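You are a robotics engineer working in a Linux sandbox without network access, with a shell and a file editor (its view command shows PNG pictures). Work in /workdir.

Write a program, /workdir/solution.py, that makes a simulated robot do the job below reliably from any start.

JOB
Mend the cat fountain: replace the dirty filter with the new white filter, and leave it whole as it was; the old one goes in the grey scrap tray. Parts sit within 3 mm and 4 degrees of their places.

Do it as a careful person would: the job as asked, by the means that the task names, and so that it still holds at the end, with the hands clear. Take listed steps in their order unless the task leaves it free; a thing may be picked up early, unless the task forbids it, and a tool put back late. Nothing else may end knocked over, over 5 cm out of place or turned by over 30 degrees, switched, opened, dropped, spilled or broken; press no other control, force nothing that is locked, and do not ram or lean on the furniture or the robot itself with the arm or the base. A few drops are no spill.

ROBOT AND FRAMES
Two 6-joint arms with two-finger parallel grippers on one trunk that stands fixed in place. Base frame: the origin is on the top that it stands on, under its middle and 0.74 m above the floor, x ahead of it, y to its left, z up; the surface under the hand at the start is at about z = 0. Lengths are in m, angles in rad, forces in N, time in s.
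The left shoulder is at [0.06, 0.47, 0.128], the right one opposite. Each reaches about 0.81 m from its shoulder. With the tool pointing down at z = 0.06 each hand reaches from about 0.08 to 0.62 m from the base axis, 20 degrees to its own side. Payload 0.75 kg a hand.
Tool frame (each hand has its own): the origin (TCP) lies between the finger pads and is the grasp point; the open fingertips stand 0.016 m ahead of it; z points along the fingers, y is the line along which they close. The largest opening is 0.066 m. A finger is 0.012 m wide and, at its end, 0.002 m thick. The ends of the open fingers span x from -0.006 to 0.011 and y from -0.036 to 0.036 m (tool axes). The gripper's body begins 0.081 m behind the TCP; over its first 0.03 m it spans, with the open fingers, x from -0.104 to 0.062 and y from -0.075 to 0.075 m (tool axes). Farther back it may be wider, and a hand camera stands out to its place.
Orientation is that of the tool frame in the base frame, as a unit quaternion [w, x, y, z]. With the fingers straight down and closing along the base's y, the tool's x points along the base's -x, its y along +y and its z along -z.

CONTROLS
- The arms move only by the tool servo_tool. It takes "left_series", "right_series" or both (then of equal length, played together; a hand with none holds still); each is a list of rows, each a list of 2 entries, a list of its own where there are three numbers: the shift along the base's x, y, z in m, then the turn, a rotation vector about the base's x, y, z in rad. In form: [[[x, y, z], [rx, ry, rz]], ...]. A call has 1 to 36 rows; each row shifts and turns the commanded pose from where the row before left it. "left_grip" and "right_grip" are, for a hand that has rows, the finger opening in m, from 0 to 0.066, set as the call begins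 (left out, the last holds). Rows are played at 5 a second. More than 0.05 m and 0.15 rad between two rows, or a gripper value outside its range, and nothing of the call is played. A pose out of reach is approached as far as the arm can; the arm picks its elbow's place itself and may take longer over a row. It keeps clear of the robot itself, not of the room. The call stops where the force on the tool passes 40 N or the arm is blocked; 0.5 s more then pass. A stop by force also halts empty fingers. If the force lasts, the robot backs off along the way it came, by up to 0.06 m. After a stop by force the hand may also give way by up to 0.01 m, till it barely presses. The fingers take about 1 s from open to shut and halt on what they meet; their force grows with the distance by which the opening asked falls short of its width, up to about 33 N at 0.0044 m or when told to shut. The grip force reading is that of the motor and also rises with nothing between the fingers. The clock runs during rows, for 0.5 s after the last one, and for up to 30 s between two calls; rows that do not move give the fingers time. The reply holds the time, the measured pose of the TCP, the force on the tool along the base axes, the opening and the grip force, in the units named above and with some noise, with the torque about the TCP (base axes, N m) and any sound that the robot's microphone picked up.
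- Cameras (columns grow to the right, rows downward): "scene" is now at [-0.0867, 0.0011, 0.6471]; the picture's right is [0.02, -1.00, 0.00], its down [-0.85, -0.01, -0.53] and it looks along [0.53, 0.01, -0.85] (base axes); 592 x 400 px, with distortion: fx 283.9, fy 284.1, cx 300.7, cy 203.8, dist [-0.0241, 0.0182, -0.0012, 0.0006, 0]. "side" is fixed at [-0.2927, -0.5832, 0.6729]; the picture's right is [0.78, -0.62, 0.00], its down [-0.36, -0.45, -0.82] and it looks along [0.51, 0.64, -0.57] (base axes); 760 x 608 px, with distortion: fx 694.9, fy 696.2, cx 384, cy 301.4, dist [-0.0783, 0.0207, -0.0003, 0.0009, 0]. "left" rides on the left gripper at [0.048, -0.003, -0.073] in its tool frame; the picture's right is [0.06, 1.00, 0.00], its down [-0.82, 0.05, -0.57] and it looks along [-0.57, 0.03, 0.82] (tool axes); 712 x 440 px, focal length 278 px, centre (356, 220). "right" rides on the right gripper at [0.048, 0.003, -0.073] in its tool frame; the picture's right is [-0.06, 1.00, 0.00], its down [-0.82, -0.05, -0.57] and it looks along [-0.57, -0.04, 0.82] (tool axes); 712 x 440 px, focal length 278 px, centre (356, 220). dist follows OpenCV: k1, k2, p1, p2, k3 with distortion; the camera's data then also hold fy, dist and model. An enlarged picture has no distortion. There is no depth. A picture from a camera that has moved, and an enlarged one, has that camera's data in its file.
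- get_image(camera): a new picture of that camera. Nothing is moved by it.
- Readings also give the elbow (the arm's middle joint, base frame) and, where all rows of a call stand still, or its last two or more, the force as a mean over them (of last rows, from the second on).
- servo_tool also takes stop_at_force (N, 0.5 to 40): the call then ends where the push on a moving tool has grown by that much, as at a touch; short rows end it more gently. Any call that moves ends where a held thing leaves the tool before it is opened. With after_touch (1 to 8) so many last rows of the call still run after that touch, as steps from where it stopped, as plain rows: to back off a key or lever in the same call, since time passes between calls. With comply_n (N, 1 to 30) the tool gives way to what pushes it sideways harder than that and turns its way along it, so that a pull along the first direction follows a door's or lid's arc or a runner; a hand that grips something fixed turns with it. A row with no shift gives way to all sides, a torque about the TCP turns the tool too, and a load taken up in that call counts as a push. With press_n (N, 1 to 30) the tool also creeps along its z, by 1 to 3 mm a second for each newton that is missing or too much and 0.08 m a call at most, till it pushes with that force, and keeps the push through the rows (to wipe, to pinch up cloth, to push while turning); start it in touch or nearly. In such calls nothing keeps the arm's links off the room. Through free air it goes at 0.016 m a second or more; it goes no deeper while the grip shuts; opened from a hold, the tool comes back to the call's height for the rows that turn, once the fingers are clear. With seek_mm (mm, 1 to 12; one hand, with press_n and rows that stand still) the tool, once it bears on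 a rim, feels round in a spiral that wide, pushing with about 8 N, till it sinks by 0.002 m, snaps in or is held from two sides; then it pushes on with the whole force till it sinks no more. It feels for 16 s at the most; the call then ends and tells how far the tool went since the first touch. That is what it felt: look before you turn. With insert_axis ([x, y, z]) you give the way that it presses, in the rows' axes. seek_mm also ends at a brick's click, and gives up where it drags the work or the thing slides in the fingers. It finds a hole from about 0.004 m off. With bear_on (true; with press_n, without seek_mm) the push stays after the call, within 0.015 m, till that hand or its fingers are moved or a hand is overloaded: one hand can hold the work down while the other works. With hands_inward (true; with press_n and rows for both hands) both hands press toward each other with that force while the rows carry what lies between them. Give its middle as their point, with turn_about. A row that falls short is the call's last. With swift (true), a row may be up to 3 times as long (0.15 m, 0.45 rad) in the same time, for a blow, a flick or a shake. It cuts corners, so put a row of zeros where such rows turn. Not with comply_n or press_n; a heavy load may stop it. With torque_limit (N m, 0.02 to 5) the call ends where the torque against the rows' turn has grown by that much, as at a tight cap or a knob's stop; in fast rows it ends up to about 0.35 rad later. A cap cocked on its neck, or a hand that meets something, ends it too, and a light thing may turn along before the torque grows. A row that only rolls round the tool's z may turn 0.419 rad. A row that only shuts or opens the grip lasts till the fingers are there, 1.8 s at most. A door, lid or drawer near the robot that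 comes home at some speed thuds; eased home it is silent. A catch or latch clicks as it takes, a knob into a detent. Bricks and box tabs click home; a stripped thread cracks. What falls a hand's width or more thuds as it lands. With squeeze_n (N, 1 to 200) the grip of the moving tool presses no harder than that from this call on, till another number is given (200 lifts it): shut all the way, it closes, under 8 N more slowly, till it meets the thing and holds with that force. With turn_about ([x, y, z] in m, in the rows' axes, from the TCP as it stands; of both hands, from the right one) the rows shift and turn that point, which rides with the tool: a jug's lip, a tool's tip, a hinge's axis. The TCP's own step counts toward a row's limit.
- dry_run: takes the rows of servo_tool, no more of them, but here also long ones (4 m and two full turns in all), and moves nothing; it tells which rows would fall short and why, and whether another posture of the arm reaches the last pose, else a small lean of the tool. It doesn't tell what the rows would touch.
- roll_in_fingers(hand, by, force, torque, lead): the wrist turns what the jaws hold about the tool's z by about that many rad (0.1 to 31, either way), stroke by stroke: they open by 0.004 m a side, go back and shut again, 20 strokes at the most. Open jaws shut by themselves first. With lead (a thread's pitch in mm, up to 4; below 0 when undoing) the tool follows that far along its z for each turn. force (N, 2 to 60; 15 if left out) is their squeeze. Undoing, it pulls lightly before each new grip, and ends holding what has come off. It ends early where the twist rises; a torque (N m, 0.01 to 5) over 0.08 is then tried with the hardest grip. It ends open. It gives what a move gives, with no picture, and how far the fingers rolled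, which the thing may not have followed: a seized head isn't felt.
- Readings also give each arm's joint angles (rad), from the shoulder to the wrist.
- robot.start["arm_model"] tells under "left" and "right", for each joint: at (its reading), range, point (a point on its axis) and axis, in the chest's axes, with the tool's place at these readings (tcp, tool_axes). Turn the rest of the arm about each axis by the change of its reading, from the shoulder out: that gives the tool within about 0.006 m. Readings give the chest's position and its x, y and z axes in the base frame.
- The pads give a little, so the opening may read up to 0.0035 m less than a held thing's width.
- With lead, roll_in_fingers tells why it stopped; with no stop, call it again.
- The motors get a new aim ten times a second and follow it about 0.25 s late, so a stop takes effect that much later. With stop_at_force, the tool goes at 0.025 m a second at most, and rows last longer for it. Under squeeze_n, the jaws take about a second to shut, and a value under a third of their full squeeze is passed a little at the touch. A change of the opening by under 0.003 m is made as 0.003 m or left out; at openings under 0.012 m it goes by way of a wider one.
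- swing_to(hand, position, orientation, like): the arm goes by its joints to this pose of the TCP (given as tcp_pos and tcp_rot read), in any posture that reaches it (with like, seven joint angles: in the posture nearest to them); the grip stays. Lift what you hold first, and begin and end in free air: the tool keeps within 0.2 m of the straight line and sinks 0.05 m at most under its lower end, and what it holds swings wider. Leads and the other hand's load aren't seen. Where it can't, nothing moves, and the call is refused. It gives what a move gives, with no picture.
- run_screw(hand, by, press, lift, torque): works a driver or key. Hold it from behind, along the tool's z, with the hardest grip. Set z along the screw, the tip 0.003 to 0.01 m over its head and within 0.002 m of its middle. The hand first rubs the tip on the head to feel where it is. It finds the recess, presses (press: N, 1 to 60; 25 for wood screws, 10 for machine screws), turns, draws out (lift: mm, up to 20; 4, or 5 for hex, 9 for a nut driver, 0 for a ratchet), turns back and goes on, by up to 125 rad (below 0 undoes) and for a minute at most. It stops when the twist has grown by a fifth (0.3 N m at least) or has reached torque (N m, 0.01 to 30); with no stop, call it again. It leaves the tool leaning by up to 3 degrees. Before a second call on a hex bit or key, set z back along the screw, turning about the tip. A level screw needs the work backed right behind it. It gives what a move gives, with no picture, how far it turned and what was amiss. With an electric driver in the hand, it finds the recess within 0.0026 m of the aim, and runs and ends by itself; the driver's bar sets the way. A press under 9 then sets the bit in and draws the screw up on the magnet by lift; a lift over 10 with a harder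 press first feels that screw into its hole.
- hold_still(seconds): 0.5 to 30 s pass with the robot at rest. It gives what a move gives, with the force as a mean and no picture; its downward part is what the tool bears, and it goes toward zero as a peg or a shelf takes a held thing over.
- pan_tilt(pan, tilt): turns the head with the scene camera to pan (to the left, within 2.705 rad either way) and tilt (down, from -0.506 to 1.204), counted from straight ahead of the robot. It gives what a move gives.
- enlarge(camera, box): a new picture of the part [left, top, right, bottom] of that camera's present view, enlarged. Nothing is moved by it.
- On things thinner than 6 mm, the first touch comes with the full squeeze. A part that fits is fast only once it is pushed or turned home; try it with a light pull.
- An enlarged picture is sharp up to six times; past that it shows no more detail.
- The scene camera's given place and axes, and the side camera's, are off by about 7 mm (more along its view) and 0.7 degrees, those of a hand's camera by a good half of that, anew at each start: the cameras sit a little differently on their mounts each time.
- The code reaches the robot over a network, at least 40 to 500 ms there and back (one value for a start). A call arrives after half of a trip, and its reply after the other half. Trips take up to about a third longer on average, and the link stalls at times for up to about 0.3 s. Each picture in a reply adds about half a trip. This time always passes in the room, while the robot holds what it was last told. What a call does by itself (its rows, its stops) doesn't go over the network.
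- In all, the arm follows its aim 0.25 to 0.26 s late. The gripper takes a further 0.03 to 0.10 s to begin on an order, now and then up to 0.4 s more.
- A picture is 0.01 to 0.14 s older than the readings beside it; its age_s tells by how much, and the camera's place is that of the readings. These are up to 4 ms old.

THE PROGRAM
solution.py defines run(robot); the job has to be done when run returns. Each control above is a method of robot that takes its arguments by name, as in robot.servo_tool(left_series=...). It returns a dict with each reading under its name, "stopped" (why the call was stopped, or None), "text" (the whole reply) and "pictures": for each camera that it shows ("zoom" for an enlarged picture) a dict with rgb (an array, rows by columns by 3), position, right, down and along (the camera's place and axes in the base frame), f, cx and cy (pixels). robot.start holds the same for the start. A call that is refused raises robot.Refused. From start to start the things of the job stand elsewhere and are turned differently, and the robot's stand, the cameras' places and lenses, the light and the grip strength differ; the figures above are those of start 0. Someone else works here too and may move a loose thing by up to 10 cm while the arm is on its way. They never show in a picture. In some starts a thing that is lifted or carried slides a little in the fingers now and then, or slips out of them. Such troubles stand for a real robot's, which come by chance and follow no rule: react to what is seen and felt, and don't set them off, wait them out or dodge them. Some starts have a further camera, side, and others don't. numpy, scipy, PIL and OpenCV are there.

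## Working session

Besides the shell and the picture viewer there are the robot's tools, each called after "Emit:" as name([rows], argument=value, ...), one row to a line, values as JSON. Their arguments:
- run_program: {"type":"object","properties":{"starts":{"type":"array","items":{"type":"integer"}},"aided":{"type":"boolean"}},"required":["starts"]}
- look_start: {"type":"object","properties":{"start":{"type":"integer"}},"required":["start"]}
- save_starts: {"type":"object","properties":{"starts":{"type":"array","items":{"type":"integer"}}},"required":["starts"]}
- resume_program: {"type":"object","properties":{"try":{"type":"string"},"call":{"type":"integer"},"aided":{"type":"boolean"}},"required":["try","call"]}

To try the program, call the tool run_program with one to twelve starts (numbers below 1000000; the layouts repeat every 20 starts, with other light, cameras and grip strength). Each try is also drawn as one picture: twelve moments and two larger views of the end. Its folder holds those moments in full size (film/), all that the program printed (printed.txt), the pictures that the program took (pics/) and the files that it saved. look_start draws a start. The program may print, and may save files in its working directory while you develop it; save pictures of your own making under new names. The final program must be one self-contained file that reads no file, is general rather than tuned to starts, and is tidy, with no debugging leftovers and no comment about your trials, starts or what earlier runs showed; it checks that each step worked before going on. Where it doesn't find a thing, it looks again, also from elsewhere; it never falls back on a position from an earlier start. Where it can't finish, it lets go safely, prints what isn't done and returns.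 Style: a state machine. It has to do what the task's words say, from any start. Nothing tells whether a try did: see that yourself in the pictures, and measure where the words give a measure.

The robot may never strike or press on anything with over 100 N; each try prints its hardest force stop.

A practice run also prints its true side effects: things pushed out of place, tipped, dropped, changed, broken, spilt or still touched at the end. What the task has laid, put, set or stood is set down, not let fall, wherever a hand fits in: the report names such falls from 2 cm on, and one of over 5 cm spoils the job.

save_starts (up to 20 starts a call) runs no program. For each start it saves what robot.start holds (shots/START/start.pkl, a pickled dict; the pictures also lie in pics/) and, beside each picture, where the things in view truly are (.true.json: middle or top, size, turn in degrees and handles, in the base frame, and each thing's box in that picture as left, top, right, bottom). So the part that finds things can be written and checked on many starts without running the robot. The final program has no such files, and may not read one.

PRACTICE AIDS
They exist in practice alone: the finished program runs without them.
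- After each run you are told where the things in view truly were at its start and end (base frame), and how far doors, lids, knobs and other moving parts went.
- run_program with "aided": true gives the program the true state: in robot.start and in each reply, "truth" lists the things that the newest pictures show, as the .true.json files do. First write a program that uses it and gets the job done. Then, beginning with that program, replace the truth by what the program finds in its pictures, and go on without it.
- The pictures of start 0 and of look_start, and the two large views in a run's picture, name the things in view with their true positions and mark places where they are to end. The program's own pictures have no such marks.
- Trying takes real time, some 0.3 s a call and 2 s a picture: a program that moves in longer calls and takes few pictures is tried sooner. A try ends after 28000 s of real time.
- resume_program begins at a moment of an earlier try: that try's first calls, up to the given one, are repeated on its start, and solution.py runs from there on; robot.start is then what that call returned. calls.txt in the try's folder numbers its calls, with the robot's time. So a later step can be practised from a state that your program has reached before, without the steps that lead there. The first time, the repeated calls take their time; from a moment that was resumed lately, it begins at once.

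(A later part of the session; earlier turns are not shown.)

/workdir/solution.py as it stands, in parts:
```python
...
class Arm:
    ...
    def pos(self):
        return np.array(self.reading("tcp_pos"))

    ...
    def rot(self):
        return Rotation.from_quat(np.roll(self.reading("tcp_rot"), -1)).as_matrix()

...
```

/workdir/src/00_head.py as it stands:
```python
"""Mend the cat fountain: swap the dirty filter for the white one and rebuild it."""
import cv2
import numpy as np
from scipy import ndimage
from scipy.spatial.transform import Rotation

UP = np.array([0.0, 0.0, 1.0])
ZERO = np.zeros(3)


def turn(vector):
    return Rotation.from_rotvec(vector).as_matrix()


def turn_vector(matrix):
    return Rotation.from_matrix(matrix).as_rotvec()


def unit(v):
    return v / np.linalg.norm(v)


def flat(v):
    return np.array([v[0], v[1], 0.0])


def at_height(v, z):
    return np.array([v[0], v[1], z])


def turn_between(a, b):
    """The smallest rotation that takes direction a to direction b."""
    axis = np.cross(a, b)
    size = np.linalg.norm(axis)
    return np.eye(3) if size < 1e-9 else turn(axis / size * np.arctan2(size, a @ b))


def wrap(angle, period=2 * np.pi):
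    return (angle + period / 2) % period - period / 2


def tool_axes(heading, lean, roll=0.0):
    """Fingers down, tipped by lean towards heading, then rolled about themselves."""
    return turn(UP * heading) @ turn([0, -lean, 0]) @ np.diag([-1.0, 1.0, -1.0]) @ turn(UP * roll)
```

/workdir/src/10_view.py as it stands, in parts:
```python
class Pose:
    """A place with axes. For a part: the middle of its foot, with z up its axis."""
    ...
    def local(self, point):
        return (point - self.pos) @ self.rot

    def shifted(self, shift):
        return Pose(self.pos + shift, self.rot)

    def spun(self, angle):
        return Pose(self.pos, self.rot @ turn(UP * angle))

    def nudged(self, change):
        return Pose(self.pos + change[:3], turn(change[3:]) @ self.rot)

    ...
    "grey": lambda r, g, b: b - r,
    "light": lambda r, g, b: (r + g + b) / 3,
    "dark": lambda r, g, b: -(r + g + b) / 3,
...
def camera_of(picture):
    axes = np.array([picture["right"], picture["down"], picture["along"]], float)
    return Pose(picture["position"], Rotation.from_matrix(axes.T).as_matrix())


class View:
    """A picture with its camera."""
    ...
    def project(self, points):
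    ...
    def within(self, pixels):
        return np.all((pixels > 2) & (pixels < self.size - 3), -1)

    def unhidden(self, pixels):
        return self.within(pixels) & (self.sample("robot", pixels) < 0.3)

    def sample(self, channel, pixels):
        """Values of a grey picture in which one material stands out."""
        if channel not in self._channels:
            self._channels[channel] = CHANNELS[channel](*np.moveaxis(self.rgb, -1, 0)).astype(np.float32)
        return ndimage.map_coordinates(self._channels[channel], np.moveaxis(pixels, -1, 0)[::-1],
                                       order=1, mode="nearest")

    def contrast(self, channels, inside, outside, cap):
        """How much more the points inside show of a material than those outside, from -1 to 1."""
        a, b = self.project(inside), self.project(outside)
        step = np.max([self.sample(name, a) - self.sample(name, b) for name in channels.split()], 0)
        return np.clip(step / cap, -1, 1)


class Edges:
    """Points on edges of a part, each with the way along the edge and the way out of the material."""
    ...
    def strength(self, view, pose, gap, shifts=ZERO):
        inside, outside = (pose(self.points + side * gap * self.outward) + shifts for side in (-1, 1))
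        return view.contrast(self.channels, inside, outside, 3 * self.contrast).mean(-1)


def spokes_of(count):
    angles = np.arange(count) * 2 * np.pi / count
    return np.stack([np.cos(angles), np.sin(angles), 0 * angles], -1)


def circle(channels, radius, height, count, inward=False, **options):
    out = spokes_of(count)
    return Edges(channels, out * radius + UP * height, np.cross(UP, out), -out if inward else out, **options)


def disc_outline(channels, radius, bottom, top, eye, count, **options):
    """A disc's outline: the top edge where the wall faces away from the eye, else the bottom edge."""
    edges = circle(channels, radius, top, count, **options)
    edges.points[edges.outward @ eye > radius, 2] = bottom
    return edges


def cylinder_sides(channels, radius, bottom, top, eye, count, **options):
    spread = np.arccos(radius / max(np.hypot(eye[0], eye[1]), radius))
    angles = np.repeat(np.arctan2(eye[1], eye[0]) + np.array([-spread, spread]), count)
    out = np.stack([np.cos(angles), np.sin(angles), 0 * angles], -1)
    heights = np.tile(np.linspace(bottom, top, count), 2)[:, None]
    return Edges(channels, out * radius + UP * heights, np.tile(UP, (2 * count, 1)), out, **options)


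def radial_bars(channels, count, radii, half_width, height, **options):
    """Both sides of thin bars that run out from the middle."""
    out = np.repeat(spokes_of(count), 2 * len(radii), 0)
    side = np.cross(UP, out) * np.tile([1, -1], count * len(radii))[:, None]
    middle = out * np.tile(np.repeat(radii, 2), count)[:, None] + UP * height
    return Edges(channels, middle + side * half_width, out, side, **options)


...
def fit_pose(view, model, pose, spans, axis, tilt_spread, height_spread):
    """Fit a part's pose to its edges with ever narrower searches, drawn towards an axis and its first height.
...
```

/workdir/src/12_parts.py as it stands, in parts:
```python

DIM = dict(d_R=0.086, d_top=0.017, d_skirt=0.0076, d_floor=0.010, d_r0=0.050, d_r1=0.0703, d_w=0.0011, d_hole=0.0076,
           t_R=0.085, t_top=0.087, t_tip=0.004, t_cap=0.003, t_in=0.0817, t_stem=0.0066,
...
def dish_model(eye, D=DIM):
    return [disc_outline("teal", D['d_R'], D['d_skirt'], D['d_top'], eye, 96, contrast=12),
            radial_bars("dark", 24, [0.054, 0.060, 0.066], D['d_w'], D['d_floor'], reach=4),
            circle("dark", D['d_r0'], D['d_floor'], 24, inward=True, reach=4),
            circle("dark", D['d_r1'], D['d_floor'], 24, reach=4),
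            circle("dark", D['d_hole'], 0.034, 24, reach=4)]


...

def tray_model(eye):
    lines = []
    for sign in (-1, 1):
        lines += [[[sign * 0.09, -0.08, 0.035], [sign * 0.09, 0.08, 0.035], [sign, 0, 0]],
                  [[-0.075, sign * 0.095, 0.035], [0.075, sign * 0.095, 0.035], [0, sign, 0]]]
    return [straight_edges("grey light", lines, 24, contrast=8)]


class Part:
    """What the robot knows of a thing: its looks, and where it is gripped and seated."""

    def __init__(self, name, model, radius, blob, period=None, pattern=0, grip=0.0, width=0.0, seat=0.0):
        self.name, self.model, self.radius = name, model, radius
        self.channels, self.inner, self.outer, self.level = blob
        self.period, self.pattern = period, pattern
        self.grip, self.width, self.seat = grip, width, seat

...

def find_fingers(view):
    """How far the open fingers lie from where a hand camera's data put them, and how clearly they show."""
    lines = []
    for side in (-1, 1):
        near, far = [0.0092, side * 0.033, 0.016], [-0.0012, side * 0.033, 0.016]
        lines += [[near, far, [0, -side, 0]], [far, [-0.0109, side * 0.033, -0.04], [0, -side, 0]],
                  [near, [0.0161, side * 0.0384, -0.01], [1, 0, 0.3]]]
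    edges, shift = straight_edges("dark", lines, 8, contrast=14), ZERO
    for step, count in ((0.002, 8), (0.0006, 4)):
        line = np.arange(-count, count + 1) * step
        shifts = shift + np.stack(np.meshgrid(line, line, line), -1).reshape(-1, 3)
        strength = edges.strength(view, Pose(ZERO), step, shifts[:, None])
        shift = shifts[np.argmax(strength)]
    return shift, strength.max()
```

```bash
cd /workdir; python3 - <<'E'
s=open('src/12_parts.py').read()
i=s.index("DIM = dict"); j=s.index("def tray_model")
s=s[:i]+'''def dish_model(eye):
    return [disc_outline("teal", 0.086, 0.0094, 0.018, eye, 96, contrast=12),
            radial_bars("dark", 24, [0.054, 0.060, 0.066], 0.00105, 0.011, reach=4),
            circle("dark", 0.05, 0.011, 24, inward=True, reach=4),
            circle("dark", 0.0702, 0.011, 24, reach=4),
            circle("dark", 0.0077, 0.034, 16, reach=4)]


def tank_model(eye):
    tip = circle("teal", 0.0022, 0.127, 16)
    far = np.argsort(tip.outward @ eye)[:6]
    return [circle("white", 0.0857, 0.0863, 96, contrast=6),
            circle("light", 0.0824, 0.0863, 96, inward=True, contrast=6, reach=4),
            cylinder_sides("teal", 0.0068, 0.094, 0.111, eye, 12, contrast=15),
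            Edges("teal", tip.points[far], tip.along[far], tip.outward[far], contrast=15)]


def filter_model(channels, eye):
    return [disc_outline(channels, 0.062, 0.0, 0.012, eye, 96, contrast=6),
            radial_bars("light", 6, np.linspace(0.03, 0.055, 5), 0.0012, 0.012, contrast=4, reach=3),
            circle("dark", 0.00765, 0.031, 32, reach=6)]


def daisy_model(eye):
    out = np.repeat(spokes_of(8), 7, 0)
    side = np.cross(UP, out)
    angles = np.tile(np.radians(np.linspace(-60, 60, 7)), 8)[:, None]
    normals = out * np.cos(angles) + side * np.sin(angles)
    petals = 0.0211 * out + 0.0076 * normals + 0.0092 * UP
    return [Edges("white", petals, np.cross(UP, normals), normals, contrast=10),
            cylinder_sides("yellow", 0.0133, 0.015, 0.021, eye, 6, contrast=15),
            circle("dark", 0.00285, 0.028, 16, contrast=5, reach=5)]


'''+s[j:]
i=s.index("class Part:"); j=s.index("def find_fingers")
s=s[:i]+'''@dataclass(eq=False)
class Part:
    """What the robot knows of a thing: its looks, and how it is gripped and seated."""

    name: str
    model: Callable      # its edges as seen from an eye in its own axes; the outline comes first
    radius: float
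    blob: tuple          # colour channels, a radius inside, a radius outside, and their height
    period: float = 0.0  # the turn after which it looks the same
    pattern: int = 0     # which of its edges show that turn
    grip: float = 0.0    # height of the grip above its foot
    width: float = 0.0   # width between the fingers
    seat: float = 0.0    # height of its foot in the fountain

    def candidates(self, view, guess, distance, heights, count):
        """The places around a guess where a blob of the part's size and colour shows best."""
        channels, inner, outer, level = self.blob
        step = np.clip(distance / 12, 0.002, 0.006)
        line = np.arange(-distance, distance + 1e-6, step)
        shifts = np.stack(np.meshgrid(line, line, heights), -1).reshape(-1, 3)
        shifts = shifts[np.hypot(shifts[:, 0], shifts[:, 1]) < distance + step]
        inside, outside = (guess(spokes_of(32) * radius + UP * level) + shifts[:, None] for radius in (inner, outer))
        clear = view.unhidden(view.project(inside)) & view.unhidden(view.project(outside))
        score = np.sum(view.contrast(channels, inside, outside, 40) * clear, 1) / (clear.sum(1) + 8)
        for _ in range(count):
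            best = shifts[np.argmax(score)]
            yield guess.shifted(best)
            score[np.linalg.norm(shifts - best, axis=1) < 0.003 + 0.07 * distance] = -1

    def best_spin(self, view, pose):
        edges = self.model(pose.local(view.camera.pos))[self.pattern]
        spins = [pose.spun(share * self.period) for share in np.arange(-12, 12) / 24]
        return max(spins, key=lambda spun: edges.strength(view, spun, 0.0012))

    def refine(self, view, pose, tilt_spread, height_spread):
        """Fit the outline first, then the pattern's turn, then all edges."""
        pixels = view.focal[0] / np.linalg.norm(pose.pos - view.camera.pos)
        spans = np.maximum(pixels * self.radius * np.array([0.12, 0.07, 0.035]), 3)
        priors = (pose.axis, tilt_spread, height_spread)
        if self.period and self.pattern == 0:
            pose = self.best_spin(view, pose)
        pose = fit_pose(view, lambda eye: self.model(eye)[:1], pose, spans, *priors)
        if self.period:
            pose = self.best_spin(view, pose)
        return fit_pose(view, self.model, pose, [spans[1], spans[2], 4, 3, 2], *priors)

    def locate(self, view, guess, distance, tilt_spread=0.06, height_spread=0.015):
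        """The pose near a guess that fits a close view best."""
        fits = [fit_pose(view, self.model, guess, [8, 5, 4, 3, 2], guess.axis, tilt_spread, height_spread)]
        for start in self.candidates(view, guess, distance, np.linspace(-1, 1, 5) * height_spread, 14):
            if any(fit.share > 0.8 and fit.support > 50 for fit in fits):
                break
            fits.append(self.refine(view, start, tilt_spread, height_spread))
        return max(fits, key=lambda fit: fit.support * fit.share)


TANK = Part("tank", tank_model, 0.086, ("white", 0.080, 0.091, 0.086))
TRAY = Part("scrap tray", tray_model, 0.12, ("grey", 0.075, 0.135, 0.035), np.pi)
OLD = Part("dirty filter", partial(filter_model, "yellow teal"), 0.062, ("yellow teal", 0.057, 0.067, 0.009),
           np.pi / 3, 1, grip=0.0245, width=0.030, seat=0.054)
NEW = Part("white filter", partial(filter_model, "white"), 0.062, ("white", 0.057, 0.067, 0.008),
           np.pi / 3, 1, grip=0.0245, width=0.030, seat=0.054)
DISH = Part("dish", dish_model, 0.086, ("teal", 0.081, 0.091, 0.013),
            np.pi / 12, 1, grip=0.026, width=0.034, seat=0.081)
DAISY = Part("daisy", daisy_model, 0.029, ("white", 0.021, 0.032, 0.01),
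             np.pi / 4, 0, grip=0.0235, width=0.0265, seat=0.117)


'''+s[j:]
open('src/12_parts.py','w').write(s)
s=open('src/00_head.py').read()
s=s.replace('import cv2\n','from dataclasses import dataclass\nfrom functools import partial\nfrom typing import Callable\n\nimport cv2\n')
open('src/00_head.py','w').write(s)
E
cat > src/20_arm.py <<'E'


class Setback(Exception):
    """A step did not work out."""


class Link:
    """The robot, with its latest readings."""

    def __init__(self, robot):
        self.robot, self.state = robot, dict(robot.start)

    def call(self, control, **arguments):
        reply = getattr(self.robot, control)(**arguments)
        self.state.update(reply)
        return reply

    def picture(self, camera):
        return self.call("get_image", camera=camera)["pictures"][camera]


class Arm:
    """One arm with its camera, and moves that allow for its joints' friction and softness.

    Poses are those of the real hand: the read position, and the read axes turned by a skew that is
    learnt from seeing level things.
    """

    JOINTS = [0, 1, 3, 4, 5, 6]
    DEAD_BAND = np.array([0.0017, 0.016, 0.0055, 0.0012, 0.0027, 0.0025])
    STIFFNESS = np.array([145.0, 250.0, 400.0, 40.0, 90.0, 20.0])
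    RESOLUTION = np.array([0.0005, 0.0012, 0.0012, 0.003, 0.002, 0.006])
    LINK, HAND, STRETCH = 0.303, 0.2, 0.592

    def __init__(self, link, name):
        self.link, self.name = link, name
        self.side = 1 if name == "left" else -1
        model = link.robot.start["arm_model"][name]
        chest = np.array(link.state["chest position"])
        self.home_joints = np.array(model["at"])[self.JOINTS]
        self.points = np.array(model["point"])[self.JOINTS] + chest
        self.joint_axes = [unit(a) for a in np.array(model["axis"])[self.JOINTS]]
        self.home = Pose(model["tcp"] + chest, Rotation.from_matrix(np.array(model["tool_axes"]).T).as_matrix())
        self.shoulder = self.points[1]
        self.aim = self.read
        self.slack_down, self.slack_up = -self.DEAD_BAND, self.DEAD_BAND
        self.skew = np.eye(3)
        self.given_mount = self.mount = None

    def reading(self, what):
        return self.link.state[f"{self.name}_{what}"]

    @property
    def read(self):
        return Pose(self.reading("tcp_pos"), Rotation.from_quat(np.roll(self.reading("tcp_rot"), -1)).as_matrix())

    @property
    def tool(self):
        return self.read @ Pose(ZERO, self.skew)

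    @property
    def joints(self):
        return self.inverse(self.read, np.array(self.reading("joint angles"))[self.JOINTS])

    def forward(self, q):
        """The tool's pose and the Jacobian at joint angles q."""
        frame, axes, points = Pose(ZERO), [], []
        for axis, point, angle in zip(self.joint_axes, self.points, q - self.home_joints):
            axes.append(frame.rot @ axis)
            points.append(frame(point))
            step = turn(axes[-1] * angle)
            frame = Pose(points[-1] - step @ points[-1], step) @ frame
        tool = frame @ self.home
        return tool, np.vstack([np.cross(axes, tool.pos - np.array(points)).T, np.transpose(axes)])

    def inverse(self, pose, q):
        for _ in range(25):
            tool, jac = self.forward(q)
            error = np.r_[pose.pos - tool.pos, turn_vector(pose.rot @ tool.rot.T)]
            if np.abs(error).max() < 2e-5:
                break
            q = q + np.clip(np.linalg.solve(jac.T @ jac + 1e-4 * np.eye(6), jac.T @ error), -0.4, 0.4)
        return q

    def heading_to(self, point):
        return np.arctan2(point[1] - self.shoulder[1], point[0] - self.shoulder[0])

    def distance_to(self, point):
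        return np.linalg.norm(flat(point - self.shoulder))

    def reaches(self, pose):
        """Whether a pose leaves the elbow bent, and the wrist bent and clear of the shoulder."""
        wrist = pose.pos - self.HAND * pose.axis - self.shoulder
        distance, out = np.linalg.norm(wrist), np.linalg.norm(flat(wrist))
        if distance > self.STRETCH or out < 0.08 or wrist @ flat(pose.pos - self.shoulder) < 0:
            return False
        slope = np.arctan2(wrist[2], out) - np.arccos(distance / (2 * self.LINK))
        forearm = flat(wrist) / out * np.cos(slope) + UP * np.sin(slope)
        return forearm @ pose.axis < np.cos(0.33) and pose.axis[2] < forearm[2]

    def drawn_in(self, pose):
        """The pose, moved towards the shoulder if it lies beyond the arm's stretch."""
        wrist = pose.pos - self.HAND * pose.axis - self.shoulder
        room = np.sqrt((self.STRETCH + 0.007) ** 2 - wrist[2] ** 2)
        return pose.shifted(flat(wrist) * min(room / np.linalg.norm(flat(wrist)) - 1, 0))

    def play(self, aims, **options):
        """Send commanded poses as rows."""
        rows = []
        for aim in aims:
            shift, spin = aim.pos - self.aim.pos, turn_vector(aim.rot @ self.aim.rot.T)
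            parts = int(max(np.linalg.norm(shift) / 0.048, np.linalg.norm(spin) / 0.145)) + 1
            rows += [[(shift / parts).tolist(), (spin / parts).tolist()]] * parts
            self.aim = aim
        for first in range(0, len(rows), 36):
            reply = self.link.call("servo_tool", **{f"{self.name}_series": rows[first:first + 36]}, **options)
            if reply["stopped"]:
                self.aim = self.read
                raise Setback(f"the {self.name} arm {reply['stopped']}")
        return reply

    def slack(self):
        """How far each joint's command lies beyond the joint."""
        q = self.joints
        return self.inverse(self.aim, q) - q

    def move(self, target, step=0.03, free=True, opening=None):
        """A straight move that eases out. In free air it learns the slack at which each joint slides."""
        start, first = self.read, self.joints
        shift, spin = target.pos - start.pos, turn_vector(target.rot @ self.skew.T @ start.rot.T)
        count = int(1.5 * max(np.linalg.norm(shift) / step, np.linalg.norm(spin) / 0.12)) + 1
        q, anchor, sense, slack, aims = first, first, np.zeros(6), self.slack(), []
        for share in 1 - np.linspace(1, 0, count + 1)[1:] ** 1.5:
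            q = self.inverse(self.drawn_in(Pose(start.pos + share * shift, turn(share * spin) @ start.rot)), q)
            moving = np.abs(q - anchor) > self.RESOLUTION
            sense, anchor = np.where(moving, np.sign(q - anchor), sense), np.where(moving, q, anchor)
            slack = np.select([sense > 0, sense < 0], [self.slack_up, self.slack_down], slack)
            aims.append(self.forward(q + slack)[0])
        self.play(aims + aims[-1:] * 2, **({} if opening is None else {f"{self.name}_grip": opening}))
        if free:
            change = np.clip(self.slack() - slack, -self.DEAD_BAND - 0.004, self.DEAD_BAND + 0.004) * np.abs(sense)
            width = self.slack_up - self.slack_down
            if np.linalg.norm(shift) < 0.04:
                wider = np.clip(width + change * sense, self.DEAD_BAND, 3 * self.DEAD_BAND) - width
            else:
                wider = np.zeros(6)
            self.slack_up = self.slack_up + change + wider * (sense < 0)
            self.slack_down = self.slack_down + change - wider * (sense > 0)

    def travel(self, target, height, **options):
        """Go up to a height, across, and down to the target."""
        here = self.tool
        if here.pos[2] < height - 0.01:
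            self.move(Pose(at_height(here.pos, height), here.rot), step=0.02)
        if target.pos[2] < height - 0.01:
            self.move(Pose(at_height(target.pos, height), target.rot), **options)
        self.move(target, **options)

    def sink_to(self, target, heights):
        """Come down on a target by way of heights above it, so that the joints slide steadily at the end."""
        for height in heights:
            self.move(target.shifted(UP * height), step=0.01)

    def feel_down(self, target, heights):
        """Sink through heights above a target till something bears the tool; gives the height reached, or None."""
        unborne = self.reading("force")[2]
        for height in heights:
            self.move(target.shifted(UP * height), step=0.006, free=False)
            reached = self.tool.pos[2] - target.pos[2]
            lag, push = reached - height, self.reading("force")[2] - unborne
            if lag > 0.0055 or (lag > 0.002 and push > 8):
                return reached
        return None

    def push(self, force, upright=0.0):
        """Add a force to what the tool exerts. With upright, that share of its give is kept to the force's line."""
        q = self.inverse(self.aim, self.joints)
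        jac = self.forward(q)[1]
        give = jac @ (jac[:3].T @ force / self.STIFFNESS)
        straight = np.r_[force / (force @ np.linalg.solve(jac[:3] / self.STIFFNESS @ jac[:3].T, force)) * (force @ force), ZERO]
        change = (1 - upright) * give + upright * straight
        return self.play([self.aim.nudged(change * share) for share in (1 / 3, 2 / 3, 1)])

    def relax(self):
        """Stop pressing."""
        self.play([self.forward(self.joints + (self.slack_up + self.slack_down) / 2)[0]] * 2)

    def grip(self, opening):
        self.play([self.aim], **{f"{self.name}_grip": opening})

    def calibrate(self):
        """Find the camera's real mount from where the open fingers show; tells whether they showed well."""
        picture = self.link.picture(self.name)
        self.given_mount = self.read.inverse() @ camera_of(picture)
        shift, clarity = find_fingers(View(picture, self.given_mount))
        self.mount = self.given_mount.shifted(-shift)
        return clarity > 0.7

    def look(self):
        picture = self.link.picture(self.name)
        read = camera_of(picture) @ self.given_mount.inverse()
        return View(picture, read @ Pose(ZERO, self.skew) @ self.mount)

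    def level_by(self, pose):
        """Correct the skew by a thing that is known to stand level; gives its corrected pose."""
        tool, righting = self.tool, turn_between(pose.axis, UP)
        self.skew = self.read.rot.T @ righting @ tool.rot
        return Pose(tool.pos + righting @ (pose.pos - tool.pos), righting @ pose.rot)
E
cat > src/30_scene.py <<'E'


class Scene:
    """The table as the head's camera shows it."""

    MIDDLE = np.array([0.25, 0.0, 0.0])
    POLE = np.array([0.02, 0.0, 0.0])

    def __init__(self, link):
        self.link = link
        self.view = View(link.robot.start["pictures"]["scene"])
        self.head = tuple(link.state["head pan, tilt"])
        self.places = {}

    def refresh(self):
        self.view = View(self.link.picture("scene"))

    def turn_head(self, pan, tilt):
        self.link.call("pan_tilt", pan=pan, tilt=tilt)
        self.refresh()

    def close_up(self, point, half_height):
        """An enlarged picture around a point, or None if the point is out of view."""
        view = self.view
        middle = view.project(point)
        if not view.within(middle):
            return None
        half = half_height * view.focal[0] / view.camera.local(point)[2] * view.size / view.size[1]
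        box = np.r_[np.maximum(middle - half, 0), np.minimum(middle + half, view.size)]
        return View(self.link.call("enlarge", camera="scene", box=box.round().astype(int).tolist())["pictures"]["zoom"])

    def confirm(self, part, guess):
        """Look closely for a part around a guess; notes and gives its pose, or None."""
        view = self.close_up(guess(UP * part.blob[3]), part.radius + 0.04)
        pose = view and part.locate(view, guess, 0.03, tilt_spread=0.02, height_spread=0.012)
        if not pose or pose.share < 0.5 or pose.support < 45 or abs(pose.pos[2] - guess.pos[2]) > 0.03:
            return None
        self.places[part] = Pose(at_height(pose.pos, guess.pos[2]), turn(UP * pose.yaw))
        return self.places[part]

    def search(self, part, height):
        """Look over the whole table for a part that stands at a height, turning the head if need be."""
        found = None
        for head in (self.head, (0.0, 1.2), (0.8, 1.0), (-0.8, 1.0)):
            self.refresh() if head is self.head else self.turn_head(*head)
            guesses = part.candidates(self.view, Pose(self.MIDDLE + UP * height), 0.55, [0.0], 3)
            found = next(filter(None, (self.confirm(part, guess) for guess in guesses)), None)
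            if found:
                break
        if head is not self.head:
            self.turn_head(*self.head)
        return found

    def free_spots(self, part, taken):
        """Spots of bare table where a part and the hand have room, each with the room to spare."""
        spots = np.stack(np.meshgrid(np.arange(0.06, 0.46, 0.01), np.arange(-0.5, 0.505, 0.01), [0.0]), -1).reshape(-1, 3)
        room = np.linalg.norm(spots - self.POLE, axis=1) - 0.14
        for thing, place in taken:
            needed = 0.16 if thing is TANK else thing.radius + max(part.radius, 0.05)
            room = np.minimum(room, np.linalg.norm(spots - flat(place.pos), axis=1) - max(needed, thing.radius + part.radius))

        def wood(points):
            pixels = self.view.project(points)
            return np.where(self.view.within(pixels), self.view.sample("wood", pixels), -1)

        radius = max(part.radius, 0.06)
        usual = np.percentile(wood(spots), 70)
        for margin in (0.0, 0.02):
            ring = np.concatenate([spokes_of(24) * (radius + margin), spokes_of(12) * radius / 2, [ZERO]])
            bare = np.all(wood(spots[:, None] + ring) > 0.6 * usual, 1)
            room = np.where(bare, room, np.minimum(room, margin))
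        return spots[room > 0.015], room[room > 0.015]
E
python3 - <<'E'
s=open('/workdir/src/10_view.py').read()
s=s.replace('''    "light": lambda''','''    "wood": lambda r, g, b: (r - b) / (r + b + 20),
    "light": lambda''')
open('/workdir/src/10_view.py','w').write(s)
E
```

```text
(no output)
```

```bash
cd /workdir; ls; ls src dev runs; cat src/00_head.py src/10_view.py
```

```text
dev
pics
runs
shots
solution.py
src
start0
dev:
an5.py
an5b.py
an5c.py
an7.py
dbg.py
e1.py
e10.py
e11.py
e12.py
e2.py
e3.py
e4.py
e5.py
e6.py
e7.py
e8.py
e9.py
kin.py
lib0.py
models.py
mont.py
out.sh
sheet.py
t1.py
t2.py
t3.py
t4.py
t5.py
t6.py
t7.py
vis.py

runs:
002_start6
003_start6
004_start6
005_start6
006_start6
007_start5
007_start6
008_start6
008_start8
009_start5
009_start6
009_start8
010_start12
010_start8
011_start6
012_start6
013_start6
014_start6
015_start6

src:
00_head.py
10_view.py
12_parts.py
20_arm.py
30_scene.py
"""Mend the cat fountain: swap the dirty filter for the white one and rebuild it."""
from dataclasses import dataclass
from functools import partial
from typing import Callable

import cv2
import numpy as np
from scipy import ndimage
from scipy.spatial.transform import Rotation

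UP = np.array([0.0, 0.0, 1.0])
ZERO = np.zeros(3)


def turn(vector):
    return Rotation.from_rotvec(vector).as_matrix()


def turn_vector(matrix):
    return Rotation.from_matrix(matrix).as_rotvec()


def unit(v):
    return v / np.linalg.norm(v)


def flat(v):
    return np.array([v[0], v[1], 0.0])


def at_height(v, z):
    return np.array([v[0], v[1], z])


def turn_between(a, b):
    """The smallest rotation that takes direction a to direction b."""
    axis = np.cross(a, b)
    size = np.linalg.norm(axis)
    return np.eye(3) if size < 1e-9 else turn(axis / size * np.arctan2(size, a @ b))


def wrap(angle, period=2 * np.pi):
    return (angle + period / 2) % period - period / 2


def tool_axes(heading, lean, roll=0.0):
    """Fingers down, tipped by lean towards heading, then rolled about themselves."""
    return turn(UP * heading) @ turn([0, -lean, 0]) @ np.diag([-1.0, 1.0, -1.0]) @ turn(UP * roll)



class Pose:
    """A place with axes. For a part: the middle of its foot, with z up its axis."""

    def __init__(self, pos, rot=np.eye(3)):
        self.pos, self.rot = np.array(pos, float), rot
        self.support, self.share = 0, 0.0

    def __call__(self, local):
        return self.pos + np.asarray(local) @ self.rot.T

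    def __matmul__(self, other):
        return Pose(self(other.pos), self.rot @ other.rot)

    def inverse(self):
        return Pose(-self.pos @ self.rot, self.rot.T)

    def local(self, point):
        return (point - self.pos) @ self.rot

    def shifted(self, shift):
        return Pose(self.pos + shift, self.rot)

    def spun(self, angle):
        return Pose(self.pos, self.rot @ turn(UP * angle))

    def nudged(self, change):
        return Pose(self.pos + change[:3], turn(change[3:]) @ self.rot)

    @property
    def axis(self):
        return self.rot[:, 2]

    @property
    def tilt(self):
        return np.arccos(np.clip(self.axis[2], -1, 1))

    @property
    def yaw(self):
        level = turn_between(self.axis, UP) @ self.rot
        return np.arctan2(level[1, 0], level[0, 0])


def robot_mask(r, g, b):
    """The black shapes that reach in from the picture's border."""
    top = np.maximum(np.maximum(r, g), b)
    black = (top < 62) & (top - np.minimum(np.minimum(r, g), b) < 10 + 0.22 * top)
    labels = ndimage.label(cv2.morphologyEx(black.astype(np.uint8), cv2.MORPH_OPEN, np.ones((7, 7), np.uint8)))[0]
    border = np.setdiff1d(np.r_[labels[0], labels[-1], labels[:, 0], labels[:, -1]], 0)
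    return cv2.dilate(np.isin(labels, border).astype(np.uint8), np.ones((7, 7), np.uint8))


CHANNELS = {
    "teal": lambda r, g, b: g - r,
    "white": lambda r, g, b: np.minimum(r, b),
    "yellow": lambda r, g, b: g - b,
    "grey": lambda r, g, b: b - r,
    "wood": lambda r, g, b: (r - b) / (r + b + 20),
    "light": lambda r, g, b: (r + g + b) / 3,
    "dark": lambda r, g, b: -(r + g + b) / 3,
    "robot": robot_mask,
}


def camera_of(picture):
    axes = np.array([picture["right"], picture["down"], picture["along"]], float)
    return Pose(picture["position"], Rotation.from_matrix(axes.T).as_matrix())


class View:
    """A picture with its camera."""

    def __init__(self, picture, camera=None):
        self.rgb = cv2.GaussianBlur(picture["rgb"].astype(np.float32), (0, 0), 0.6)
        self.size = np.array(self.rgb.shape[1::-1])
        self.camera = camera or camera_of(picture)
        self.focal = np.array([picture["f"], picture.get("fy", picture["f"])])
        self.centre = np.array([picture["cx"], picture["cy"]]) - 0.5
        self.distortion = np.array(picture.get("dist", np.zeros(5)), float)
        self._channels = {}

    def project(self, points):
        local = self.camera.local(points)
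        xy = local[..., :2] / np.maximum(local[..., 2:], 1e-3)
        if self.distortion.any():
            k1, k2, p1, p2, k3 = self.distortion
            x, y = xy[..., 0], xy[..., 1]
            r2 = np.minimum(x * x + y * y, 4.0)
            radial = 1 + r2 * (k1 + r2 * (k2 + r2 * k3))
            xy = np.stack([x * radial + 2 * p1 * x * y + p2 * (r2 + 2 * x * x),
                           y * radial + 2 * p2 * x * y + p1 * (r2 + 2 * y * y)], -1)
        return xy * self.focal + self.centre

    def within(self, pixels):
        return np.all((pixels > 2) & (pixels < self.size - 3), -1)

    def unhidden(self, pixels):
        return self.within(pixels) & (self.sample("robot", pixels) < 0.3)

    def sample(self, channel, pixels):
        """Values of a grey picture in which one material stands out."""
        if channel not in self._channels:
            self._channels[channel] = CHANNELS[channel](*np.moveaxis(self.rgb, -1, 0)).astype(np.float32)
        return ndimage.map_coordinates(self._channels[channel], np.moveaxis(pixels, -1, 0)[::-1],
                                       order=1, mode="nearest")

    def contrast(self, channels, inside, outside, cap):
        """How much more the points inside show of a material than those outside, from -1 to 1."""
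        a, b = self.project(inside), self.project(outside)
        step = np.max([self.sample(name, a) - self.sample(name, b) for name in channels.split()], 0)
        return np.clip(step / cap, -1, 1)


class Edges:
    """Points on edges of a part, each with the way along the edge and the way out of the material."""

    def __init__(self, channels, points, along, outward, contrast=8.0, reach=np.inf):
        self.channels, self.points, self.along, self.outward = channels, points, along, outward
        self.contrast, self.reach = contrast, reach

    def strength(self, view, pose, gap, shifts=ZERO):
        inside, outside = (pose(self.points + side * gap * self.outward) + shifts for side in (-1, 1))
        return view.contrast(self.channels, inside, outside, 3 * self.contrast).mean(-1)


def spokes_of(count):
    angles = np.arange(count) * 2 * np.pi / count
    return np.stack([np.cos(angles), np.sin(angles), 0 * angles], -1)


def circle(channels, radius, height, count, inward=False, **options):
    out = spokes_of(count)
    return Edges(channels, out * radius + UP * height, np.cross(UP, out), -out if inward else out, **options)


def disc_outline(channels, radius, bottom, top, eye, count, **options):
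    """A disc's outline: the top edge where the wall faces away from the eye, else the bottom edge."""
    edges = circle(channels, radius, top, count, **options)
    edges.points[edges.outward @ eye > radius, 2] = bottom
    return edges


def cylinder_sides(channels, radius, bottom, top, eye, count, **options):
    spread = np.arccos(radius / max(np.hypot(eye[0], eye[1]), radius))
    angles = np.repeat(np.arctan2(eye[1], eye[0]) + np.array([-spread, spread]), count)
    out = np.stack([np.cos(angles), np.sin(angles), 0 * angles], -1)
    heights = np.tile(np.linspace(bottom, top, count), 2)[:, None]
    return Edges(channels, out * radius + UP * heights, np.tile(UP, (2 * count, 1)), out, **options)


def radial_bars(channels, count, radii, half_width, height, **options):
    """Both sides of thin bars that run out from the middle."""
    out = np.repeat(spokes_of(count), 2 * len(radii), 0)
    side = np.cross(UP, out) * np.tile([1, -1], count * len(radii))[:, None]
    middle = out * np.tile(np.repeat(radii, 2), count)[:, None] + UP * height
    return Edges(channels, middle + side * half_width, out, side, **options)


def straight_edges(channels, lines, count, **options):
    """Edges from lines, each given by its two ends and the way out of the material."""
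    first, last, outward = (np.repeat(column, count, 0) for column in np.moveaxis(np.array(lines, float), 1, 0))
    shares = np.tile((np.arange(count) + 1) / (count + 1), len(lines))[:, None]
    return Edges(channels, first + shares * (last - first), last - first, outward, **options)


def find_edges(view, pose, edges, span):
    """Search across each predicted edge: gives the points, normals and pixels found, and how many are in view."""
    pixels = view.project(pose(edges.points))
    along = view.project(pose(edges.points + 1e-4 * edges.along)) - pixels
    outward = view.project(pose(edges.points + 1e-4 * edges.outward)) - pixels
    normals = along[:, ::-1] * [1, -1] / (np.linalg.norm(along, axis=1, keepdims=True) + 1e-12)
    normals *= np.where(np.sum(normals * outward, 1) < 0, -1, 1)[:, None]
    span = min(span, edges.reach)
    offsets = np.arange(-np.ceil(span) - 1.5, np.ceil(span) + 1.6, 0.5)
    track = pixels[:, None] + offsets[:, None] * normals[:, None]
    profiles = np.array([view.sample(name, track) for name in edges.channels.split()])
    fall, offsets = (profiles[..., :-4] - profiles[..., 4:]).max(0), offsets[2:-2]
    clear = view.unhidden(track[:, 2:-2])
    score = fall * clear * np.exp(-0.5 * (offsets / span) ** 2)
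    rows, best = np.arange(len(pixels)), 1 + np.argmax(score[:, 1:-1], 1)
    before, peak, after = fall[rows, best - 1], fall[rows, best], fall[rows, best + 1]
    shift = np.clip(0.5 * (before - after) / np.minimum(before - 2 * peak + after, -1e-6), -1.5, 1.5)
    found = pixels + (offsets[best] + 0.5 * shift)[:, None] * normals
    good = clear[rows, best] & (peak > edges.contrast)
    return edges.points[good], normals[good], found[good], int(clear[:, len(offsets) // 2].sum())


def fit_pose(view, model, pose, spans, axis, tilt_spread, height_spread):
    """Fit a part's pose to its edges with ever narrower searches, drawn towards an axis and its first height.

    The pose comes back with the count and the share of the edge points in view that agree with it.
    """
    height = pose.pos[2]
    for span in spans:
        found = [find_edges(view, pose, edges, span) for edges in model(pose.local(view.camera.pos))]
        points, normals, pixels = (np.concatenate([f[i] for f in found]) for i in range(3))
        scale = max(0.25 * span, 0.6)

        def errors(p):
            priors = np.r_[np.cross(axis, p.axis) / tilt_spread, (p.pos[2] - height) / height_spread]
            return np.r_[np.sum((view.project(p(points)) - pixels) * normals, 1), priors * 2 * scale]

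        for _ in range(3):
            error = errors(pose)
            weight = np.r_[1 / np.sqrt(1 + (error[:-4] / scale) ** 2), np.ones(4)]
            jac = np.stack([errors(pose.nudged(1e-5 * e)) - error for e in np.eye(6)], 1) * weight[:, None] / 1e-5
            damping = np.diag([1e4] * 3 + [1e2] * 3) * scale ** 2
            pose = pose.nudged(-np.linalg.solve(jac.T @ jac + damping, jac.T @ (error * weight)))
    pose.support = int(np.sum(np.abs(errors(pose)[:-4]) < 1.2))
    pose.share = pose.support / max(sum(f[3] for f in found), 1)
    return pose
```

```bash
cd /workdir; cat src/12_parts.py
```

```text
def dish_model(eye):
    return [disc_outline("teal", 0.086, 0.0094, 0.018, eye, 96, contrast=12),
            radial_bars("dark", 24, [0.054, 0.060, 0.066], 0.00105, 0.011, reach=4),
            circle("dark", 0.05, 0.011, 24, inward=True, reach=4),
            circle("dark", 0.0702, 0.011, 24, reach=4),
            circle("dark", 0.0077, 0.034, 16, reach=4)]


def tank_model(eye):
    tip = circle("teal", 0.0022, 0.127, 16)
    far = np.argsort(tip.outward @ eye)[:6]
    return [circle("white", 0.0857, 0.0863, 96, contrast=6),
            circle("light", 0.0824, 0.0863, 96, inward=True, contrast=6, reach=4),
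            cylinder_sides("teal", 0.0068, 0.094, 0.111, eye, 12, contrast=15),
            Edges("teal", tip.points[far], tip.along[far], tip.outward[far], contrast=15)]


def filter_model(channels, eye):
    return [disc_outline(channels, 0.062, 0.0, 0.012, eye, 96, contrast=6),
            radial_bars("light", 6, np.linspace(0.03, 0.055, 5), 0.0012, 0.012, contrast=4, reach=3),
            circle("dark", 0.00765, 0.031, 32, reach=6)]


def daisy_model(eye):
    out = np.repeat(spokes_of(8), 7, 0)
    side = np.cross(UP, out)
    angles = np.tile(np.radians(np.linspace(-60, 60, 7)), 8)[:, None]
    normals = out * np.cos(angles) + side * np.sin(angles)
    petals = 0.0211 * out + 0.0076 * normals + 0.0092 * UP
    return [Edges("white", petals, np.cross(UP, normals), normals, contrast=10),
            cylinder_sides("yellow", 0.0133, 0.015, 0.021, eye, 6, contrast=15),
            circle("dark", 0.00285, 0.028, 16, contrast=5, reach=5)]


def tray_model(eye):
    lines = []
    for sign in (-1, 1):
        lines += [[[sign * 0.09, -0.08, 0.035], [sign * 0.09, 0.08, 0.035], [sign, 0, 0]],
                  [[-0.075, sign * 0.095, 0.035], [0.075, sign * 0.095, 0.035], [0, sign, 0]]]
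    return [straight_edges("grey light", lines, 24, contrast=8)]


@dataclass(eq=False)
class Part:
    """What the robot knows of a thing: its looks, and how it is gripped and seated."""

    name: str
    model: Callable      # its edges as seen from an eye in its own axes; the outline comes first
    radius: float
    blob: tuple          # colour channels, a radius inside, a radius outside, and their height
    period: float = 0.0  # the turn after which it looks the same
    pattern: int = 0     # which of its edges show that turn
    grip: float = 0.0    # height of the grip above its foot
    width: float = 0.0   # width between the fingers
    seat: float = 0.0    # height of its foot in the fountain

    def candidates(self, view, guess, distance, heights, count):
        """The places around a guess where a blob of the part's size and colour shows best."""
        channels, inner, outer, level = self.blob
        step = np.clip(distance / 12, 0.002, 0.006)
        line = np.arange(-distance, distance + 1e-6, step)
        shifts = np.stack(np.meshgrid(line, line, heights), -1).reshape(-1, 3)
        shifts = shifts[np.hypot(shifts[:, 0], shifts[:, 1]) < distance + step]
        inside, outside = (guess(spokes_of(32) * radius + UP * level) + shifts[:, None] for radius in (inner, outer))
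        clear = view.unhidden(view.project(inside)) & view.unhidden(view.project(outside))
        score = np.sum(view.contrast(channels, inside, outside, 40) * clear, 1) / (clear.sum(1) + 8)
        for _ in range(count):
            best = shifts[np.argmax(score)]
            yield guess.shifted(best)
            score[np.linalg.norm(shifts - best, axis=1) < 0.003 + 0.07 * distance] = -1

    def best_spin(self, view, pose):
        edges = self.model(pose.local(view.camera.pos))[self.pattern]
        spins = [pose.spun(share * self.period) for share in np.arange(-12, 12) / 24]
        return max(spins, key=lambda spun: edges.strength(view, spun, 0.0012))

    def refine(self, view, pose, tilt_spread, height_spread):
        """Fit the outline first, then the pattern's turn, then all edges."""
        pixels = view.focal[0] / np.linalg.norm(pose.pos - view.camera.pos)
        spans = np.maximum(pixels * self.radius * np.array([0.12, 0.07, 0.035]), 3)
        priors = (pose.axis, tilt_spread, height_spread)
        if self.period and self.pattern == 0:
            pose = self.best_spin(view, pose)
        pose = fit_pose(view, lambda eye: self.model(eye)[:1], pose, spans, *priors)
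        if self.period:
            pose = self.best_spin(view, pose)
        return fit_pose(view, self.model, pose, [spans[1], spans[2], 4, 3, 2], *priors)

    def locate(self, view, guess, distance, tilt_spread=0.06, height_spread=0.015):
        """The pose near a guess that fits a close view best."""
        fits = [fit_pose(view, self.model, guess, [8, 5, 4, 3, 2], guess.axis, tilt_spread, height_spread)]
        for start in self.candidates(view, guess, distance, np.linspace(-1, 1, 5) * height_spread, 14):
            if any(fit.share > 0.8 and fit.support > 50 for fit in fits):
                break
            fits.append(self.refine(view, start, tilt_spread, height_spread))
        return max(fits, key=lambda fit: fit.support * fit.share)


TANK = Part("tank", tank_model, 0.086, ("white", 0.080, 0.091, 0.086))
TRAY = Part("scrap tray", tray_model, 0.12, ("grey", 0.075, 0.135, 0.035), np.pi)
OLD = Part("dirty filter", partial(filter_model, "yellow teal"), 0.062, ("yellow teal", 0.057, 0.067, 0.009),
           np.pi / 3, 1, grip=0.0245, width=0.030, seat=0.054)
NEW = Part("white filter", partial(filter_model, "white"), 0.062, ("white", 0.057, 0.067, 0.008),
           np.pi / 3, 1, grip=0.0245, width=0.030, seat=0.054)
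DISH = Part("dish", dish_model, 0.086, ("teal", 0.081, 0.091, 0.013),
            np.pi / 12, 1, grip=0.026, width=0.034, seat=0.081)
DAISY = Part("daisy", daisy_model, 0.029, ("white", 0.021, 0.032, 0.01),
             np.pi / 4, 0, grip=0.0235, width=0.0265, seat=0.117)


def find_fingers(view):
    """How far the open fingers lie from where a hand camera's data put them, and how clearly they show."""
    lines = []
    for side in (-1, 1):
        near, far = [0.0092, side * 0.033, 0.016], [-0.0012, side * 0.033, 0.016]
        lines += [[near, far, [0, -side, 0]], [far, [-0.0109, side * 0.033, -0.04], [0, -side, 0]],
                  [near, [0.0161, side * 0.0384, -0.01], [1, 0, 0.3]]]
    edges, shift = straight_edges("dark", lines, 8, contrast=14), ZERO
    for step, count in ((0.002, 8), (0.0006, 4)):
        line = np.arange(-count, count + 1) * step
        shifts = shift + np.stack(np.meshgrid(line, line, line), -1).reshape(-1, 3)
        strength = edges.strength(view, Pose(ZERO), step, shifts[:, None])
        shift = shifts[np.argmax(strength)]
    return shift, strength.max()
```

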